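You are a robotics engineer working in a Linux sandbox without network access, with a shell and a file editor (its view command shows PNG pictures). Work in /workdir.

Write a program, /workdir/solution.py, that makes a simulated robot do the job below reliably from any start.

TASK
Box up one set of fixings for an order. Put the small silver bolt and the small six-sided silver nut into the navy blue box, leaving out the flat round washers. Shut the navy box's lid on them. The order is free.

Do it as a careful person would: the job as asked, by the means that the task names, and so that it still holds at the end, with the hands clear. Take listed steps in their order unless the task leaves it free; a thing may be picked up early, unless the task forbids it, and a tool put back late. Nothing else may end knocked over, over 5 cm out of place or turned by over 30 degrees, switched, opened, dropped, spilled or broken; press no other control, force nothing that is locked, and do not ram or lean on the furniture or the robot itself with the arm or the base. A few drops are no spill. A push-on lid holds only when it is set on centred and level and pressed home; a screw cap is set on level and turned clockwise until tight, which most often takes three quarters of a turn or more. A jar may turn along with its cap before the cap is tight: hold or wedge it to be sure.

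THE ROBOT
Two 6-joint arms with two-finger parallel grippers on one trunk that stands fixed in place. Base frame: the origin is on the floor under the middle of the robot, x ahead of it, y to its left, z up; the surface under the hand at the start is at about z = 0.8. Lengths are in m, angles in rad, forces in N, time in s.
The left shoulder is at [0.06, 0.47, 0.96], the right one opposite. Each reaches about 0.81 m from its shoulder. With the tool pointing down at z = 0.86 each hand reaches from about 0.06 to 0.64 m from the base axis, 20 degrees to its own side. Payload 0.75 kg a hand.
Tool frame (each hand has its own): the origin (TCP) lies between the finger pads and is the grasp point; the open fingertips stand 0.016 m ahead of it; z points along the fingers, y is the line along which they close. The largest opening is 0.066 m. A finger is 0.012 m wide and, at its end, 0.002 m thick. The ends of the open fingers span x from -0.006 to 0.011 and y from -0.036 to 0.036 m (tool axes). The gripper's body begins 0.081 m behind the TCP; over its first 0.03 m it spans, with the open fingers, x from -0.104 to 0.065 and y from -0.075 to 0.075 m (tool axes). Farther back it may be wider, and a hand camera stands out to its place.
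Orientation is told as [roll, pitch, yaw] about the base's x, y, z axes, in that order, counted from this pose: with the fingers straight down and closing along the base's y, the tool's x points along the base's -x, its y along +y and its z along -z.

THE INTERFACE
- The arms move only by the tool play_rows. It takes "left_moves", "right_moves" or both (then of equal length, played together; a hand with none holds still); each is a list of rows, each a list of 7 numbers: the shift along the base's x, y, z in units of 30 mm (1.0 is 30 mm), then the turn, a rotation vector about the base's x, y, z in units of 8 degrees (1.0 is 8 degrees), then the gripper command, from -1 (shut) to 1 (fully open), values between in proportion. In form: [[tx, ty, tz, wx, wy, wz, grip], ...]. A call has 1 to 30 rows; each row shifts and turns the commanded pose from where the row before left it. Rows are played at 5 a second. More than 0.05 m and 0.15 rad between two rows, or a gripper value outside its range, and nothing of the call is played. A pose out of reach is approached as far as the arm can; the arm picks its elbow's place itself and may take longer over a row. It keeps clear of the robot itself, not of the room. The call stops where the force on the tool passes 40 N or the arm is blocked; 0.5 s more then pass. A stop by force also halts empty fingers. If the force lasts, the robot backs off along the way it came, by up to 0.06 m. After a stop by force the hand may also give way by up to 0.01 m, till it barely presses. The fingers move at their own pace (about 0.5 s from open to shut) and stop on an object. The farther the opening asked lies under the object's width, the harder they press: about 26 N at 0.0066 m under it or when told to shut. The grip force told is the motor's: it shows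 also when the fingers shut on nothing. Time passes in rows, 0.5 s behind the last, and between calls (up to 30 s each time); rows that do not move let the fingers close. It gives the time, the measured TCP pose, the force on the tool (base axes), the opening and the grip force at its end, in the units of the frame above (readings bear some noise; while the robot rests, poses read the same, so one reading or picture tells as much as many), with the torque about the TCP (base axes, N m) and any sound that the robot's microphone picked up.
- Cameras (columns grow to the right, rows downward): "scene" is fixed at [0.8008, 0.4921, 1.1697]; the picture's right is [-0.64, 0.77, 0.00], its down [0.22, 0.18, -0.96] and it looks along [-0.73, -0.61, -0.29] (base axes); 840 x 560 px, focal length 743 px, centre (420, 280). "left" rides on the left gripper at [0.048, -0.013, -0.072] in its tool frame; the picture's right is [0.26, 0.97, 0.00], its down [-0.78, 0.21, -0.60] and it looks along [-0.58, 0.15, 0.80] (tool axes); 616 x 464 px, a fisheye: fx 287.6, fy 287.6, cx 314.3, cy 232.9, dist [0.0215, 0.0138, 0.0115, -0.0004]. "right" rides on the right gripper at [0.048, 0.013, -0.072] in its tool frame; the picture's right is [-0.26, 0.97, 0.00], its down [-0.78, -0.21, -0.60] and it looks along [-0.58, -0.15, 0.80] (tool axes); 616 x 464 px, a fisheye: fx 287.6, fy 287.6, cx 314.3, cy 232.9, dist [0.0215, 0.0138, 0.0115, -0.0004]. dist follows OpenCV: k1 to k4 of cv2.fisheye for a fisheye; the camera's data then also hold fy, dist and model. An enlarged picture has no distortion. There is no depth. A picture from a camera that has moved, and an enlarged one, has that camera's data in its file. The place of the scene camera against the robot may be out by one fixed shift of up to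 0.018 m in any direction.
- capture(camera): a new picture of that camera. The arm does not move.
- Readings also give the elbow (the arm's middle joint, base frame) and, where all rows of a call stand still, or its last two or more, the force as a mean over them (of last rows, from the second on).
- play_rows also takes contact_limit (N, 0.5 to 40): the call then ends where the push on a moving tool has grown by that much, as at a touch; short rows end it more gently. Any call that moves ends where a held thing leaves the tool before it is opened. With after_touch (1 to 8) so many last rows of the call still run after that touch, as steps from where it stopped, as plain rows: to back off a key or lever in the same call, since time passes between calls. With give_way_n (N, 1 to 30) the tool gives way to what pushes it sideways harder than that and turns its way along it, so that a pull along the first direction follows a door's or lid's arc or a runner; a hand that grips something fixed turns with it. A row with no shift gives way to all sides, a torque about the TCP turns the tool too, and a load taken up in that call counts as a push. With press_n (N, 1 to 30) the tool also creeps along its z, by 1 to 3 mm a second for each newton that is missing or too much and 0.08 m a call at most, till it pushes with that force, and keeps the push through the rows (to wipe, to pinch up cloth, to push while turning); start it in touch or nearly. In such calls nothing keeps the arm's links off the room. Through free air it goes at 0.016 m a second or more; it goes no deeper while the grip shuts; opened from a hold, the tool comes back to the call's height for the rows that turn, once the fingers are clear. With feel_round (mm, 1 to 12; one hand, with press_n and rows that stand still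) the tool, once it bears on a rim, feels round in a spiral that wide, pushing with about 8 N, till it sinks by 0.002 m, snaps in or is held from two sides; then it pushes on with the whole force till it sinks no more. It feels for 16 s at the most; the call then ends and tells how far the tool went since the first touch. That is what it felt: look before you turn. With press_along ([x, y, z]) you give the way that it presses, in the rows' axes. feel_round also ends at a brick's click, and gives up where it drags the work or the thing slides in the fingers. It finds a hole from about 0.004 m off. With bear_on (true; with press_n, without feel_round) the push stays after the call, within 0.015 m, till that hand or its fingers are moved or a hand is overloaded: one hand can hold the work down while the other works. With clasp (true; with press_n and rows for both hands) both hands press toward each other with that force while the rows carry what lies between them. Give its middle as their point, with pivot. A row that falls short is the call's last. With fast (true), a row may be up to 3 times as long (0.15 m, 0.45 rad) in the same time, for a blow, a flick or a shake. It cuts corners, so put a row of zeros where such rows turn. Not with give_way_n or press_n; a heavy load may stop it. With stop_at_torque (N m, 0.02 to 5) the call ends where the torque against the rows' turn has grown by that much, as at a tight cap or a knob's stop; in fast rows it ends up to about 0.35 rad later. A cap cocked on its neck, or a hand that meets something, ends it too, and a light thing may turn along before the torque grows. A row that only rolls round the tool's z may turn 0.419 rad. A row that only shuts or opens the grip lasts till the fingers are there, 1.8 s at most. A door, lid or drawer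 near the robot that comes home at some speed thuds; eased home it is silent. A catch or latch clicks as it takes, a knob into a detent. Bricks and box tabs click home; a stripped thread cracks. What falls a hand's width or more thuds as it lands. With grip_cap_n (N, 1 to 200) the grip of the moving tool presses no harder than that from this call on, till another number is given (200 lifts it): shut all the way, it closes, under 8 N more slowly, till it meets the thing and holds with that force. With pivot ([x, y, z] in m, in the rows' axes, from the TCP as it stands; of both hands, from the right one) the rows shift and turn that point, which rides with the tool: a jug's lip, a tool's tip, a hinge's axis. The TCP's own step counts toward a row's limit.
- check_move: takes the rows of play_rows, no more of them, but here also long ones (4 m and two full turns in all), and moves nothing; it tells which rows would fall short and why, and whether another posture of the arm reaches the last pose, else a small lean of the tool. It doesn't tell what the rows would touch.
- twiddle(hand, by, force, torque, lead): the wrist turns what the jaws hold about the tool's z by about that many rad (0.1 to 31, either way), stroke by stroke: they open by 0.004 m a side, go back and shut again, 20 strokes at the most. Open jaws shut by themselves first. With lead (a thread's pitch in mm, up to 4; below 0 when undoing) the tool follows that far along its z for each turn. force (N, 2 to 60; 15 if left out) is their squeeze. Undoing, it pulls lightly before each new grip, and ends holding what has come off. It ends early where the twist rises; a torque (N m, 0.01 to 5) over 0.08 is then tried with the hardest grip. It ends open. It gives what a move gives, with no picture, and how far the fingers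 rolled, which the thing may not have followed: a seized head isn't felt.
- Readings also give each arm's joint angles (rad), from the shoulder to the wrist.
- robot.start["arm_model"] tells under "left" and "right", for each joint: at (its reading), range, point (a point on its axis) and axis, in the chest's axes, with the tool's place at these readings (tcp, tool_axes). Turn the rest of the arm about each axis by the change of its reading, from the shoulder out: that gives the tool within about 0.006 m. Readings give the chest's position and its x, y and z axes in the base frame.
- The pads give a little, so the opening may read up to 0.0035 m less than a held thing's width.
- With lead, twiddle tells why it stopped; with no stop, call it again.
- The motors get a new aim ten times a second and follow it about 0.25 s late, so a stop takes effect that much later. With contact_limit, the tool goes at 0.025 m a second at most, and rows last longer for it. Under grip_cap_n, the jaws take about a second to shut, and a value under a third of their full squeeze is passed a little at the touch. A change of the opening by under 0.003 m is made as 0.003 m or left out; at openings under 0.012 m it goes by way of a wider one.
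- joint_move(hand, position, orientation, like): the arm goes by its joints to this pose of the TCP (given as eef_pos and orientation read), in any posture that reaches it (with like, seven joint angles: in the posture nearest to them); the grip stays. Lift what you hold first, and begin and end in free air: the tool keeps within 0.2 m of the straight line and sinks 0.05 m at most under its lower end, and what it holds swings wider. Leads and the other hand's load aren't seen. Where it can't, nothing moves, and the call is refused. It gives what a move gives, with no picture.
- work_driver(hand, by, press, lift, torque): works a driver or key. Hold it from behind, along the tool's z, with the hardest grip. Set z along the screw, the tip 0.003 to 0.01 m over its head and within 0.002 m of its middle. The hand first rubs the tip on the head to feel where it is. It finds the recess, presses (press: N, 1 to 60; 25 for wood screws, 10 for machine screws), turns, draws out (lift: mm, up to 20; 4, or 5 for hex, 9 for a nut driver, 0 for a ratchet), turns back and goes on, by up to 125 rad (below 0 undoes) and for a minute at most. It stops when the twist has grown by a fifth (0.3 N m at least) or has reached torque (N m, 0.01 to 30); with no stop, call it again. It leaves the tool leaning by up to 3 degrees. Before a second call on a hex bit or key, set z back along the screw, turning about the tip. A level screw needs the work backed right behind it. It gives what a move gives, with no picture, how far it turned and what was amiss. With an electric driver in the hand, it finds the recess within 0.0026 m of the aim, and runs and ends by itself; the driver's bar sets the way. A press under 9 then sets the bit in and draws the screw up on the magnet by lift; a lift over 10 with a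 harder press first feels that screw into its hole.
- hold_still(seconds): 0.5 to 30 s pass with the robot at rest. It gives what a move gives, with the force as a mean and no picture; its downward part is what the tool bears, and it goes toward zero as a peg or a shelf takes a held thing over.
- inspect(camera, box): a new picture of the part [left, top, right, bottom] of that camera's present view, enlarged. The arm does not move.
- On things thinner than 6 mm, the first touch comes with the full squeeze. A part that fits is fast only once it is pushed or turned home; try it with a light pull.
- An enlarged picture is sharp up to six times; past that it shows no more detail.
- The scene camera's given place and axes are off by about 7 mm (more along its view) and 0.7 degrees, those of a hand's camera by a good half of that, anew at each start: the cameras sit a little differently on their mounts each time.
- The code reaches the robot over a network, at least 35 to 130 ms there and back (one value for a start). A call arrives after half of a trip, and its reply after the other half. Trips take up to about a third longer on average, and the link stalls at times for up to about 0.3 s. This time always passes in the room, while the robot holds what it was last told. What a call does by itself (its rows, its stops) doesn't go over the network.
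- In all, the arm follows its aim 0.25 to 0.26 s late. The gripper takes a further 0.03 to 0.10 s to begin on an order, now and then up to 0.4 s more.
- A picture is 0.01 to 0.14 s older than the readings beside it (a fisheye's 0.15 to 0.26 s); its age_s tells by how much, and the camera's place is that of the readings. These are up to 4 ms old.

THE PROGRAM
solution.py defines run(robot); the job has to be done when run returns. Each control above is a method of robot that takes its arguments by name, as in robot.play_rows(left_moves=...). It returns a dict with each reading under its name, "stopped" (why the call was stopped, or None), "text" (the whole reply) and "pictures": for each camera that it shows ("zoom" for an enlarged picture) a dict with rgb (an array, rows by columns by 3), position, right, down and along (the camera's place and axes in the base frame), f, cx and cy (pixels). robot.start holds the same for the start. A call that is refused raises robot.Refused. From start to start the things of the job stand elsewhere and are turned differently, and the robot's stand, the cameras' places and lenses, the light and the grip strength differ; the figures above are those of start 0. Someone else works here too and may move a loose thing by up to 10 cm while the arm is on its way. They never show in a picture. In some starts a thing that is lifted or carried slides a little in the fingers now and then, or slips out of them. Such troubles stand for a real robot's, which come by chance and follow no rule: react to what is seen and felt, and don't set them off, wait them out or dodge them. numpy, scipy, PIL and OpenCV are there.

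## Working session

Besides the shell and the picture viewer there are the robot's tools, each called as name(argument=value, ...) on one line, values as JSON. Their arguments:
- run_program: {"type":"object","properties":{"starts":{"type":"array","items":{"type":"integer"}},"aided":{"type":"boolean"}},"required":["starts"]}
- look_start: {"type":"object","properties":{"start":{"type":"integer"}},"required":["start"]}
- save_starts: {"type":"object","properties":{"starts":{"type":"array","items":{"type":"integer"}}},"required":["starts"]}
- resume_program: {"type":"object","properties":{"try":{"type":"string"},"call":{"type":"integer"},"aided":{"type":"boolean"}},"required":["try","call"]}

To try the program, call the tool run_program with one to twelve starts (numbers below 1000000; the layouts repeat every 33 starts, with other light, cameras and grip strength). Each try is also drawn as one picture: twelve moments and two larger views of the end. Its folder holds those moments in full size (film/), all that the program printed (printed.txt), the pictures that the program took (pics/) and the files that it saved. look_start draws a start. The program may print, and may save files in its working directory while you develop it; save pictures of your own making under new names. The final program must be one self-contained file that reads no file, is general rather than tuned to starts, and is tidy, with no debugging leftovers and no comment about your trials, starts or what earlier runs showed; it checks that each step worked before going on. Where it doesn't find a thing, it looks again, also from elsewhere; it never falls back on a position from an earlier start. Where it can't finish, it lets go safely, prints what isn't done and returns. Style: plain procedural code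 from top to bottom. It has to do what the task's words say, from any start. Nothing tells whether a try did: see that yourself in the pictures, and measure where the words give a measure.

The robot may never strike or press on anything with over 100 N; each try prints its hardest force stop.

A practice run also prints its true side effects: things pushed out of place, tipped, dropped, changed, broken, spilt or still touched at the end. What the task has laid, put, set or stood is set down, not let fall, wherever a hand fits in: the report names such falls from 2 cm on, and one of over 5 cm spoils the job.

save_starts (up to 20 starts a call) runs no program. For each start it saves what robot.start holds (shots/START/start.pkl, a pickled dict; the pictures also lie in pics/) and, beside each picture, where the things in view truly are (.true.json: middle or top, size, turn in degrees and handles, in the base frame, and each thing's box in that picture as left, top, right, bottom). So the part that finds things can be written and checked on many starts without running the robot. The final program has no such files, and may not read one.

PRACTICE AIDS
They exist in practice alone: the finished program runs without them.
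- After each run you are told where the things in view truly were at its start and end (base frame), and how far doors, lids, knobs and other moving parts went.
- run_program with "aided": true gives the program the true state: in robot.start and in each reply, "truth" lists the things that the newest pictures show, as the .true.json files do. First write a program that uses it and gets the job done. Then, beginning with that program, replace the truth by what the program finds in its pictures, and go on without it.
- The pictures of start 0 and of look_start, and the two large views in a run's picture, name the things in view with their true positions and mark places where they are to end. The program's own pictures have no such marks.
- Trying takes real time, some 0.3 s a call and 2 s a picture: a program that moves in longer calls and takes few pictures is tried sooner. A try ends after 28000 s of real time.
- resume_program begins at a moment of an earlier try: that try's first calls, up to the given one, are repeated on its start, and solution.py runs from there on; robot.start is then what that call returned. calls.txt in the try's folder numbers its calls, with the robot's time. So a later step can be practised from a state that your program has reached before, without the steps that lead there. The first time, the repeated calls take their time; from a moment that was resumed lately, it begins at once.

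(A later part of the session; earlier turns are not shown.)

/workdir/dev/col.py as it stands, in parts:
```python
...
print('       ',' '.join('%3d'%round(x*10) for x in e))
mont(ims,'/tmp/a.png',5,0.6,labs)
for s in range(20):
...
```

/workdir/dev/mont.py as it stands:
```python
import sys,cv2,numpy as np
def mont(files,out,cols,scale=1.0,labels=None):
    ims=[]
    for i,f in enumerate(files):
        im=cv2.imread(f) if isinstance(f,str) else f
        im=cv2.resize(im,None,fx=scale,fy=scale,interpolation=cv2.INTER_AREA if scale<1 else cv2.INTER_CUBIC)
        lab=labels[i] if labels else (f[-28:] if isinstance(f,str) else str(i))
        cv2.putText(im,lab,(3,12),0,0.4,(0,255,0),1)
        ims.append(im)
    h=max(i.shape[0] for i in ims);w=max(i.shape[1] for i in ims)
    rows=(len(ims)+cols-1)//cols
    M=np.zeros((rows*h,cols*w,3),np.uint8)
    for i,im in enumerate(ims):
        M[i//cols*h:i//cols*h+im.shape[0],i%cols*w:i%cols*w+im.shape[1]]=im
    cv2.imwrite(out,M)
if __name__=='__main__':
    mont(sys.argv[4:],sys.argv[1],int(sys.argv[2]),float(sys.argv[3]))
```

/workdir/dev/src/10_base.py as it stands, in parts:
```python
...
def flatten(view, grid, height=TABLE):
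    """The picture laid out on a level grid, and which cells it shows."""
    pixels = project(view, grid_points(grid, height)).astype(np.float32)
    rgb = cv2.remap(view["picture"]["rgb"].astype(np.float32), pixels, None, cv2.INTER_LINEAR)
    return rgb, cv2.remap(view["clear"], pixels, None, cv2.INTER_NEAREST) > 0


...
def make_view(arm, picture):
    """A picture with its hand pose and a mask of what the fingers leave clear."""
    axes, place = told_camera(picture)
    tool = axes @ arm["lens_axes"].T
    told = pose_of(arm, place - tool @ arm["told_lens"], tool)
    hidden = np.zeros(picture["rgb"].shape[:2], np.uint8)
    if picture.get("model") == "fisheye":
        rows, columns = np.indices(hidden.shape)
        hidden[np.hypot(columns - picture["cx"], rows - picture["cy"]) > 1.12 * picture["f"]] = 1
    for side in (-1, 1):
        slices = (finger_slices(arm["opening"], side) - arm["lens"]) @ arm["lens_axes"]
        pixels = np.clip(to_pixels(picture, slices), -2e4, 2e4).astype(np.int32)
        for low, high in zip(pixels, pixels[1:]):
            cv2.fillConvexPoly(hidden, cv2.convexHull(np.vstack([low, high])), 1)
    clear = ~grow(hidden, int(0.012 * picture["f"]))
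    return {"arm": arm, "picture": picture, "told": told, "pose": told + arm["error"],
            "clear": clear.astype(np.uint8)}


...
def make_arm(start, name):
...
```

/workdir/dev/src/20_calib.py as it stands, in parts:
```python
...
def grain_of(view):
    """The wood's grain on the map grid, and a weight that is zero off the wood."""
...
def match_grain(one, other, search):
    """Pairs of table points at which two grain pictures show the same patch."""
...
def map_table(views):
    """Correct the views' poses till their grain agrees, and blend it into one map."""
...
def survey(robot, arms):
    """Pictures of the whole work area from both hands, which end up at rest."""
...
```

run_program(starts=[3,5,7,15], aided=true)

```text
start 3: the program ran to its end; ended at 20 s after 16 calls; force stops 0; side effects: none; picture: runs/007_start3/film.png
truly, at the start (base frame, m): bolt middle [0.4, 0.09, 0.804], turned -90.0 degrees; navy box top [0.407, -0.061, 0.803], turned -110.0 degrees; nut middle [0.296, 0.049, 0.802], turned -97.0 degrees; navy box lid middle [0.466, -0.082, 0.882], turned to 110.0 degrees (shut 0.0, open 150.0); navy box middle [0.407, -0.061, 0.818], turned -110.0 degrees; cardboard offcut middle [0.525, -0.35, 0.801], turned -80.0 degrees; washer middle [0.593, 0.247, 0.801], turned -90.0 degrees; small zip bag middle [0.642, -0.133, 0.81], its own corners [[0.617, -0.182, 0.81], [0.676, -0.176, 0.811], [0.667, -0.086, 0.81], [0.608, -0.092, 0.809]], 100% lying open; box front wall middle [0.619, 0.284, 0.829], turned to 90.0 degrees (shut 90.0, open 0.0); small zip bag middle [0.642, -0.126, 0.807], its own corners [[0.615, -0.174, 0.807], [0.675, -0.17, 0.808], [0.669, -0.081, 0.808], [0.609, -0.085, 0.807]], 100%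 lying open; small zip bag middle [0.642, -0.119, 0.805], its own corners [[0.609, -0.164, 0.805], [0.669, -0.168, 0.806], [0.675, -0.078, 0.805], [0.615, -0.074, 0.805]], 100% lying open; small zip bag middle [0.642, -0.113, 0.804], its own corners [[0.616, -0.162, 0.803], [0.676, -0.157, 0.803], [0.668, -0.067, 0.804], [0.609, -0.072, 0.804]], 100% lying open; box side wall B middle [0.663, 0.168, 0.826], turned to 88.0 degrees (shut 90.0, open 0.0); box inner wall middle [0.626, 0.284, 0.83], turned to 180.0 degrees (shut 180.0, open 0.0); small zip bag middle [0.642, -0.106, 0.802], its own corners [[0.612, -0.153, 0.802], [0.672, -0.153, 0.802], [0.672, -0.063, 0.803], [0.612, -0.063, 0.803]], 100% lying open; uppermost zip bag middle [0.655, -0.119, 0.814], its own corners [[0.629, -0.168, 0.816], [0.689, -0.163, 0.816], [0.681, -0.073, 0.812], [0.621, -0.079, 0.812]], 100% lying open
truly, at the end (base frame, m): bolt middle [0.4, 0.09, 0.804], turned -90.0 degrees; navy box top [0.407, -0.061, 0.803], turned -110.0 degrees; nut middle [0.296, 0.049, 0.802], turned -97.0 degrees; navy box lid middle [0.466, -0.082, 0.882], turned to 110.0 degrees (shut 0.0, open 150.0); second blank lid flap A middle [0.547, 0.489, 0.963], turned to 0.0 degrees (shut 90.0, open 0.0); top blank lid flap A middle [0.549, 0.493, 0.967], turned to 3.0 degrees (shut 90.0, open 0.0); third blank lid flap A middle [0.549, 0.488, 0.959], turned to 0.0 degrees (shut 90.0, open 0.0); second blank lid tab middle [0.484, 0.617, 0.963], turned to -0.0 degrees (shut 90.0, open 0.0); top blank lid tab middle [0.485, 0.621, 0.967], turned to 2.0 degrees (shut 90.0, open 0.0); cardboard offcut middle [0.525, -0.35, 0.801], turned -80.0 degrees; second blank short tuck flap A middle [0.623, 0.484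, 0.963], turned to -0.0 degrees (shut 90.0, open 0.0); top blank short tuck flap A middle [0.625, 0.489, 0.967], turned to 2.5 degrees (shut 90.0, open 0.0); parcel scale tare button middle [0.519, -0.525, 0.819], slid to -0.0 (shut 0.0, open 0.002); second blank lid middle [0.542, 0.619, 0.963], turned to 0.1 degrees (shut 90.0, open 0.0); third blank lid middle [0.542, 0.618, 0.959], turned to -0.0 degrees (shut 90.0, open 0.0); top blank lid middle [0.543, 0.623, 0.966], turned to -0.2 degrees (shut 90.0, open 0.0)
truly, parts that move: navy box lid turns from 0 (shut) to 150 (open) degrees: 110 at the start, 110 to 110 on the way, 110 at the end; box front wall turns from 90 (shut) to 0 (open) degrees: 90 at the start, 90 to 90 on the way, 90 at the end; box side wall B turns from 90 (shut) to 0 (open) degrees: 88 at the start, 88 to 88 on the way, 88 at the end; box inner wall turns from 180 (shut) to 0 (open) degrees: 180 at the start, 180 to 180 on the way, 180 at the end; second blank lid flap A turns from 90 (shut) to 0 (open) degrees: 0 at the start, 0 to 0 on the way, 0 at the end; third blank lid flap A turns from 90 (shut) to 0 (open) degrees: 0 at the start, 0 to 0 on the way, 0 at the end; box long tuck flap B turns from 90 (shut) to 0 (open) degrees: 90 at the start, 90 to 90 on the way, 90 at the end; parcel scale tare button slides from 0 (shut) to 2 (open) mm: -0 at the start, -0 to -0 on the way, -0 at the end

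start 5: the program ran to its end; ended at 21 s after 16 calls; force stops 0; side effects: none; picture: runs/007_start5/film.png
truly, at the start (base frame, m): bolt middle [0.4, 0.14, 0.804], turned -90.0 degrees; navy box top [0.394, -0.08, 0.803], turned -82.0 degrees; nut middle [0.251, 0.08, 0.802], turned 152.0 degrees; navy box lid middle [0.456, -0.071, 0.882], turned to 110.0 degrees (shut 0.0, open 150.0); navy box middle [0.394, -0.08, 0.818], turned -82.0 degrees; cardboard offcut middle [0.525, -0.3, 0.801], turned -80.0 degrees; cardboard offcut middle [0.586, -0.302, 0.801], turned 15.0 degrees; small zip bag middle [0.642, -0.083, 0.81], its own corners [[0.617, -0.132, 0.81], [0.676, -0.126, 0.811], [0.667, -0.036, 0.81], [0.608, -0.042, 0.809]], 100% lying open; small zip bag middle [0.642, -0.076, 0.807], its own corners [[0.615, -0.124, 0.807], [0.675, -0.12, 0.808], [0.669, -0.031, 0.808], [0.609, -0.035, 0.807]], 100% lying open; small zip bag middle [0.642, -0.069, 0.805], its own corners [[0.609, -0.114, 0.805], [0.669, -0.118, 0.806], [0.675, -0.028, 0.805], [0.615, -0.024, 0.805]], 100% lying open; small zip bag middle [0.642, -0.063, 0.804], its own corners [[0.616, -0.112, 0.803], [0.676, -0.107, 0.803], [0.668, -0.017, 0.804], [0.609, -0.022, 0.804]], 100% lying open; small zip bag middle [0.642, -0.056, 0.802], its own corners [[0.612, -0.103, 0.802], [0.672, -0.103, 0.802], [0.672, -0.013, 0.803], [0.612, -0.013, 0.803]], 100% lying open; uppermost zip bag middle [0.655, -0.069, 0.814], its own corners [[0.629, -0.118, 0.816], [0.689, -0.113, 0.816], [0.681, -0.023, 0.812], [0.621, -0.029, 0.812]], 100% lying open; small zip bag middle [0.655, -0.082, 0.804], its own corners [[0.63, -0.132, 0.803], [0.69, -0.125, 0.804], [0.68,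 -0.036, 0.804], [0.62, -0.043, 0.804]], 100% lying open; small zip bag middle [0.655, -0.05, 0.811], its own corners [[0.626, -0.097, 0.812], [0.686, -0.095, 0.813], [0.684, -0.005, 0.809], [0.624, -0.007, 0.809]], 100% lying open; small zip bag middle [0.655, -0.043, 0.808], its own corners [[0.623, -0.088, 0.808], [0.683, -0.091, 0.808], [0.687, -0.001, 0.807], [0.627, 0.002, 0.807]], 100% lying open
truly, at the end (base frame, m): bolt middle [0.4, 0.14, 0.804], turned -90.0 degrees; navy box top [0.394, -0.08, 0.803], turned -82.0 degrees; nut middle [0.251, 0.08, 0.802], turned 152.0 degrees; navy box lid middle [0.456, -0.071, 0.882], turned to 110.0 degrees (shut 0.0, open 150.0); second blank lid flap A middle [0.547, 0.539, 0.963], turned to 0.0 degrees (shut 90.0, open 0.0); third blank lid flap A middle [0.549, 0.538, 0.959], turned to 0.0 degrees (shut 90.0, open 0.0); top blank lid flap A middle [0.549, 0.543, 0.967], turned to 3.0 degrees (shut 90.0, open 0.0); parcel scale tare button middle [0.519, -0.475, 0.819], slid to -0.0 (shut 0.0, open 0.002); cardboard offcut middle [0.525, -0.3, 0.801], turned -80.0 degrees; third blank lid tab middle [0.484, 0.666, 0.96], turned to -0.0 degrees (shut 90.0, open 0.0); second blank lid tab middle [0.484, 0.667, 0.963], turned to -0.0 degrees (shut 90.0, open 0.0); top blank lid tab middle [0.485, 0.671, 0.967], turned to 2.0 degrees (shut 90.0, open 0.0); second blank short tuck flap A middle [0.623, 0.534, 0.963], turned to -0.0 degrees (shut 90.0, open 0.0); third blank short tuck flap A middle [0.625, 0.534, 0.959], turned to 0.0 degrees (shut 90.0, open 0.0); top blank short tuck flap A middle [0.625, 0.539, 0.967], turned to 2.5 degrees (shut 90.0, open 0.0); cardboard offcut middle [0.586, -0.302, 0.801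], turned 15.0 degrees
truly, parts that move: navy box lid turns from 0 (shut) to 150 (open) degrees: 110 at the start, 110 to 110 on the way, 110 at the end; parcel scale tare button slides from 0 (shut) to 2 (open) mm: -0 at the start, -0 to -0 on the way, -0 at the end; box side wall B turns from 90 (shut) to 0 (open) degrees: 88 at the start, 88 to 88 on the way, 88 at the end; box long tuck flap B turns from 90 (shut) to 0 (open) degrees: 90 at the start, 90 to 90 on the way, 90 at the end; box front wall turns from 90 (shut) to 0 (open) degrees: 90 at the start, 90 to 90 on the way, 90 at the end; box inner wall turns from 180 (shut) to 0 (open) degrees: 180 at the start, 180 to 180 on the way, 180 at the end; box side wall A turns from 90 (shut) to 0 (open) degrees: 89 at the start, 89 to 89 on the way, 89 at the end; box back wall turns from 90 (shut) to 57 (open) degrees: 57 at the start, 57 to 57 on the way, 57 at the end

start 7: the program ran to its end; ended at 20 s after 16 calls; force stops 0; side effects: none; picture: runs/007_start7/film.png
truly, at the start (base frame, m): bolt middle [0.4, 0.09, 0.804], turned -90.0 degrees; navy box top [0.29, -0.101, 0.803], turned 47.0 degrees; nut middle [0.305, 0.044, 0.802], turned 70.0 degrees; navy box lid middle [0.244, -0.059, 0.882], turned to 110.0 degrees (shut 0.0, open 150.0); navy box middle [0.29, -0.101, 0.818], turned 47.0 degrees; box long tuck flap B middle [0.62, 0.217, 0.83], turned to 90.0 degrees (shut 90.0, open 0.0); washer middle [0.593, 0.247, 0.801], turned -90.0 degrees; box side wall B middle [0.663, 0.168, 0.826], turned to 88.0 degrees (shut 90.0, open 0.0); cardboard offcut middle [0.525, -0.35, 0.801], turned -80.0 degrees; small zip bag middle [0.642, -0.106, 0.802], its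 own corners [[0.612, -0.153, 0.802], [0.672, -0.153, 0.802], [0.672, -0.063, 0.803], [0.612, -0.063, 0.803]], 100% lying open; small zip bag middle [0.655, -0.087, 0.806], its own corners [[0.625, -0.133, 0.806], [0.684, -0.133, 0.806], [0.685, -0.044, 0.804], [0.626, -0.043, 0.805]], 100% lying open; small zip bag middle [0.655, -0.093, 0.808], its own corners [[0.623, -0.138, 0.808], [0.683, -0.141, 0.808], [0.687, -0.051, 0.807], [0.627, -0.048, 0.807]], 100% lying open; small zip bag middle [0.642, -0.113, 0.804], its own corners [[0.616, -0.162, 0.803], [0.675, -0.157, 0.803], [0.668, -0.067, 0.804], [0.609, -0.072, 0.804]], 100% lying open; small zip bag middle [0.655, -0.1, 0.811], its own corners [[0.626, -0.147, 0.812], [0.686, -0.145, 0.813], [0.684, -0.056, 0.809], [0.624, -0.057, 0.809]], 100% lying open; box front wall middle [0.619, 0.284, 0.829], turned to 90.0 degrees (shut 90.0, open 0.0); small zip bag middle [0.642, -0.119, 0.805], its own corners [[0.609, -0.164, 0.805], [0.669, -0.168, 0.806], [0.675, -0.078, 0.805], [0.615, -0.074, 0.805]], 100% lying open
truly, at the end (base frame, m): bolt middle [0.4, 0.09, 0.804], turned -90.0 degrees; navy box top [0.29, -0.101, 0.803], turned 47.0 degrees; nut middle [0.305, 0.044, 0.802], turned 70.0 degrees; navy box lid middle [0.244, -0.059, 0.882], turned to 110.0 degrees (shut 0.0, open 150.0); second blank lid flap A middle [0.548, 0.489, 0.963], turned to 0.0 degrees (shut 90.0, open 0.0); top blank lid flap A middle [0.549, 0.493, 0.967], turned to 3.0 degrees (shut 90.0, open 0.0); third blank lid flap A middle [0.549, 0.488, 0.959], turned to 0.0 degrees (shut 90.0, open 0.0); second blank lid tab middle [0.484, 0.617, 0.963], turned to -0.0 degrees (shut 90.0, open 0.0); third blank lid tab middle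 [0.484, 0.616, 0.96], turned to -0.0 degrees (shut 90.0, open 0.0); top blank lid tab middle [0.485, 0.621, 0.967], turned to 2.0 degrees (shut 90.0, open 0.0); cardboard offcut middle [0.525, -0.35, 0.801], turned -80.0 degrees; second blank short tuck flap A middle [0.623, 0.484, 0.963], turned to -0.0 degrees (shut 90.0, open 0.0); top blank short tuck flap A middle [0.625, 0.489, 0.967], turned to 2.5 degrees (shut 90.0, open 0.0); second blank lid middle [0.542, 0.618, 0.963], turned to 0.1 degrees (shut 90.0, open 0.0); parcel scale tare button middle [0.519, -0.525, 0.819], slid to -0.0 (shut 0.0, open 0.002); third blank lid middle [0.542, 0.617, 0.959], turned to -0.0 degrees (shut 90.0, open 0.0)
truly, parts that move: navy box lid turns from 0 (shut) to 150 (open) degrees: 110 at the start, 110 to 110 on the way, 110 at the end; box long tuck flap B turns from 90 (shut) to 0 (open) degrees: 90 at the start, 90 to 90 on the way, 90 at the end; box side wall B turns from 90 (shut) to 0 (open) degrees: 88 at the start, 88 to 88 on the way, 88 at the end; box front wall turns from 90 (shut) to 0 (open) degrees: 90 at the start, 90 to 90 on the way, 90 at the end; parcel scale tare button slides from 0 (shut) to 2 (open) mm: -0 at the start, -0 to -0 on the way, -0 at the end; box inner wall turns from 180 (shut) to 0 (open) degrees: 180 at the start, 180 to 180 on the way, 180 at the end; box lid flap B turns from 90 (shut) to 0 (open) degrees: 47 at the start, 47 to 47 on the way, 47 at the end; second blank short tuck flap A turns from 90 (shut) to 0 (open) degrees: -0 at the start, -0 to -0 on the way, -0 at the end

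start 15: the program ran to its end; ended at 20 s after 16 calls; force stops 0; side effects: none; picture: runs/007_start15/film.png
truly, at the start (base frame, m): bolt middle [0.4, 0.04, 0.804], turned -90.0 degrees; navy box top [0.315, -0.247, 0.803], turned -98.0 degrees; nut middle [0.445, -0.025, 0.802], turned 35.0 degrees; navy box lid middle [0.377, -0.255, 0.882], turned to 110.0 degrees (shut 0.0, open 150.0); navy box middle [0.315, -0.247, 0.818], turned -98.0 degrees; cardboard offcut middle [0.525, -0.4, 0.801], turned -80.0 degrees; parcel scale tare button middle [0.519, -0.575, 0.819], slid to -0.0 (shut 0.0, open 0.002); cardboard offcut middle [0.586, -0.402, 0.801], turned 15.0 degrees; parcel scale middle [0.605, -0.52, 0.809], turned -90.0 degrees; box long tuck flap B middle [0.62, 0.167, 0.83], turned to 90.0 degrees (shut 90.0, open 0.0); washer middle [0.593, 0.197, 0.801], turned -90.0 degrees; box side wall B middle [0.663, 0.118, 0.826], turned to 88.0 degrees (shut 90.0, open 0.0); small zip bag middle [0.642, -0.156, 0.802], its own corners [[0.612, -0.203, 0.802], [0.672, -0.203, 0.802], [0.672, -0.113, 0.803], [0.612, -0.113, 0.803]], 100% lying open; packing slip middle [0.535, -0.695, 0.8], turned -87.0 degrees; small zip bag middle [0.642, -0.163, 0.804], its own corners [[0.616, -0.212, 0.803], [0.676, -0.207, 0.803], [0.668, -0.117, 0.804], [0.609, -0.122, 0.804]], 100% lying open; small zip bag middle [0.655, -0.137, 0.806], its own corners [[0.625, -0.183, 0.806], [0.685, -0.183, 0.806], [0.685, -0.093, 0.804], [0.626, -0.093, 0.805]], 100% lying open
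truly, at the end (base frame, m): bolt middle [0.4, 0.04, 0.804], turned -90.0 degrees; navy box top [0.315, -0.247, 0.803], turned -98.0 degrees; nut middle [0.445, -0.025, 0.802], turned 35.0 degrees; navy box lid middle [0.377, -0.255, 0.882], turned to 110.0 degrees (shut 0.0, open 150.0); second blank lid flap A middle [0.547, 0.439, 0.963], turned to 0.0 degrees (shut 90.0, open 0.0); top blank lid flap A middle [0.549, 0.443, 0.967], turned to 3.0 degrees (shut 90.0, open 0.0); third blank lid flap A middle [0.549, 0.438, 0.959], turned to 0.0 degrees (shut 90.0, open 0.0); second blank lid tab middle [0.484, 0.567, 0.963], turned to -0.0 degrees (shut 90.0, open 0.0); top blank lid tab middle [0.485, 0.571, 0.967], turned to 2.0 degrees (shut 90.0, open 0.0); navy box middle [0.315, -0.247, 0.818], turned -98.0 degrees; second blank lid middle [0.542, 0.569, 0.963], turned to 0.1 degrees (shut 90.0, open 0.0); third blank lid middle [0.542, 0.568, 0.959], turned to -0.0 degrees (shut 90.0, open 0.0); top blank lid middle [0.543, 0.573, 0.966], turned to -0.2 degrees (shut 90.0, open 0.0); cardboard offcut middle [0.525, -0.4, 0.801], turned -80.0 degrees; second blank short tuck flap A middle [0.623, 0.434, 0.963], turned to -0.0 degrees (shut 90.0, open 0.0); top blank short tuck flap A middle [0.625, 0.439, 0.967], turned to 2.5 degrees (shut 90.0, open 0.0)
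truly, parts that move: navy box lid turns from 0 (shut) to 150 (open) degrees: 110 at the start, 110 to 110 on the way, 110 at the end; parcel scale tare button slides from 0 (shut) to 2 (open) mm: -0 at the start, -0 to -0 on the way, -0 at the end; box long tuck flap B turns from 90 (shut) to 0 (open) degrees: 90 at the start, 90 to 90 on the way, 90 at the end; box side wall B turns from 90 (shut) to 0 (open) degrees: 88 at the start, 88 to 88 on the way, 88 at the end; box front wall turns from 90 (shut) to 0 (open) degrees: 90 at the start, 90 to 90 on the way, 90 at the end; box inner wall turns from 180 (shut) to 0 (open) degrees: 180 at the start, 180 to 180 on the way, 180 at the end; second blank lid flap A turns from 90 (shut) to 0 (open) degrees: 0 at the start, 0 to 0 on the way, 0 at the end; third blank lid flap A turns from 90 (shut) to 0 (open) degrees: 0 at the start, 0 to 0 on the way, 0 at the end
```

```bash
cd /workdir; cat > dev/rep.py <<'E'
"""offline helpers: load source, replay a logged run"""
import sys,glob,pickle,time,types
sys.path.insert(0,'/workdir/dev')
import numpy as np, cv2
from mont import mont
np.set_printoptions(suppress=True,precision=1,linewidth=200)
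S=types.ModuleType('S')
src=''.join(open(f).read() for f in sorted(glob.glob('/workdir/dev/src/*.py')))
open('/tmp/src_all.py','w').write(src)
exec(compile(src,'/tmp/src_all.py','exec'),S.__dict__)
class Replay:
    Refused=RuntimeError
    def __init__(s,run):
        s.log=pickle.load(open(run+'/log.pkl','rb')); s.start=s.log[0][2]; s.i=0
    def __getattr__(s,k):
        def f(**a):
            s.i+=1
            assert s.log[s.i][0]==k,(s.i,k,s.log[s.i][0])
            return s.log[s.i][2]
        return f
def tr(r): return {t['name']:t for t in r['truth'] if 'centre' in t}
def mmdeg(e): return np.r_[e[:3]*1000,np.degrees(e[3:])]
def bgr(rgb): return np.clip(rgb,0,255).astype(np.uint8)[...,::-1].copy()
E
cat > dev/t_map.py <<'E'
from rep import *
for run in sys.argv[1:]:
    R=Replay(run); arms=[S.make_arm(R.start,n) for n in S.SIDE]
    views=S.survey(R,arms); t=time.time()
    grain=S.map_table(views); print(run,round(time.time()-t),[(a['lens']-a['told_lens'])*1000 for a in arms])
    for i in range(5): print('  ',mmdeg(views[i]['pose']-views[i]['told']),mmdeg(views[i+5]['pose']-views[i+5]['told']))
    ms=[S.match_grain(S.grain_of(v),grain,3) for v in views]
    print('  ',[(len(m),round(float(np.median(np.linalg.norm(m[:,0]-m[:,1],axis=1)))*1000,2)) for m in ms])
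    pickle.dump((arms,views,grain),open(run+'/survey.pkl','wb'))
ims=[np.clip(128+grain[0]*1200,0,255).astype(np.uint8)[...,None].repeat(3,2)]
for v in [views[i] for i in(1,2,6,7,8)]:
    rgb,sh=S.flatten(v,S.MAP); rgb[~sh,1]+=70; ims.append(bgr(rgb))
mont(ims,'/tmp/a.png',3,0.55)
E
python3 dev/t_map.py runs/007_start{3,7,15,5}
```

```text
runs/007_start3 10 [array([ 3.1, -3.6, -5.9]), array([-6.6,  2.9,  4. ])]
   [ 1.4 -3.8 -0.2 -2.   0.6  0.4] [ 0.4  3.6  0.3  0.3  0.9 -1.7]
   [ 2.9 -4.3 -0.2 -2.   0.3  0.4] [ 1.   4.2 -0.   0.5  0.7 -1.8]
   [-0.2 -3.5 -1.  -1.9  0.8  0.2] [ 0.2  3.3  0.3  0.2  0.9 -1.8]
   [-1.7 -1.2 -0.2 -1.6  1.3  0.4] [-1.5  1.5  0.5 -0.2  0.9 -1.7]
   [-1.2 -0.7  0.3 -1.4  1.6  0.4] [-1.2  0.8 -0.2 -0.3  0.9 -1.7]
   [(120, 0.12), (99, 0.14), (102, 0.11), (116, 0.07), (119, 0.07), (139, 0.15), (117, 0.21), (129, 0.13), (124, 0.07), (104, 0.14)]
runs/007_start7 9 [array([-3. ,  0.2, -6.2]), array([-9. , -2.5,  6.3])]
   [ 1.2  5.5 -1.7 -0.8 -3.4  0.6] [-1.  -5.9 -2.2  0.4 -3.1 -2.4]
   [ 1.3  5.9 -1.7 -0.5 -3.5  1. ] [-0.9 -6.2 -2.3  0.  -3.  -2.5]
   [-0.2  4.9 -1.7 -1.3 -3.3  0.9] [-1.  -5.  -1.9  0.8 -3.1 -2.3]
   [-0.1  3.1 -1.1 -1.9 -2.9  1.2] [-1.  -2.6 -1.3  1.6 -2.9 -2.9]
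   [ 1.2  0.8 -0.9 -2.2 -2.7  1. ] [ 0.3 -0.5 -2.   1.9 -2.8 -2.7]
   [(93, 0.11), (99, 0.09), (89, 0.07), (103, 0.06), (106, 0.06), (120, 0.11), (90, 0.13), (127, 0.08), (107, 0.04), (108, 0.09)]
runs/007_start15 10 [array([-2.9,  3.7,  1.1]), array([-2.4,  3.9, -2.9])]
   [ 0.4  1.6 -0.1 -0.8 -0.6  2.9] [-1.3 -1.9 -2.1 -0.4 -1.4 -1.6]
   [ 1.9  1.3 -0.9 -0.8 -1.1  3.1] [-1.1 -2.5 -1.6 -0.4 -1.4 -1.6]
   [ 0.4  1.5 -0.5 -0.9 -0.9  3.1] [-1.  -1.5 -1.1 -0.2 -1.4 -1.6]
   [ 0.1  1.4 -0.5 -0.9 -0.9  3.1] [-0.3 -1.   0.1  0.  -1.3 -1.7]
   [ 0.8  1.3 -0.3 -0.9 -0.8  3.1] [ 0.1 -0.2  0.1  0.  -1.3 -1.7]
   [(101, 0.08), (102, 0.13), (84, 0.1), (91, 0.07), (94, 0.1), (111, 0.09), (108, 0.1), (130, 0.07), (94, 0.03), (91, 0.1)]
runs/007_start5 9 [array([-3.2,  1.6,  1.6]), array([-3.4,  0.3,  4.7])]
   [ 0.3  4.7 -0.1  1.6 -1.8 -0.1] [-2.  -1.4  4.7 -3.3  3.8 -0.2]
   [-0.6  5.7  0.2  1.9 -1.6 -0.1] [-1.4 -0.4  5.5 -3.   4.  -0.3]
   [-0.3  4.1 -0.4  1.4 -2.  -0.2] [-0.7 -1.3  3.9 -3.9  3.1 -0.7]
   [ 1.8  1.7 -0.3  0.7 -2.3 -0.1] [ 0.2 -5.4  2.4 -4.7  1.9  0.4]
   [ 2.5  0.8 -0.8  0.4 -2.5 -0.1] [ 0.2 -8.5  1.8 -4.8  1.3  0.2]
   [(94, 0.13), (85, 0.11), (88, 0.12), (107, 0.05), (111, 0.07), (120, 0.11), (103, 0.12), (115, 0.08), (103, 0.04), (123, 0.08)]
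```

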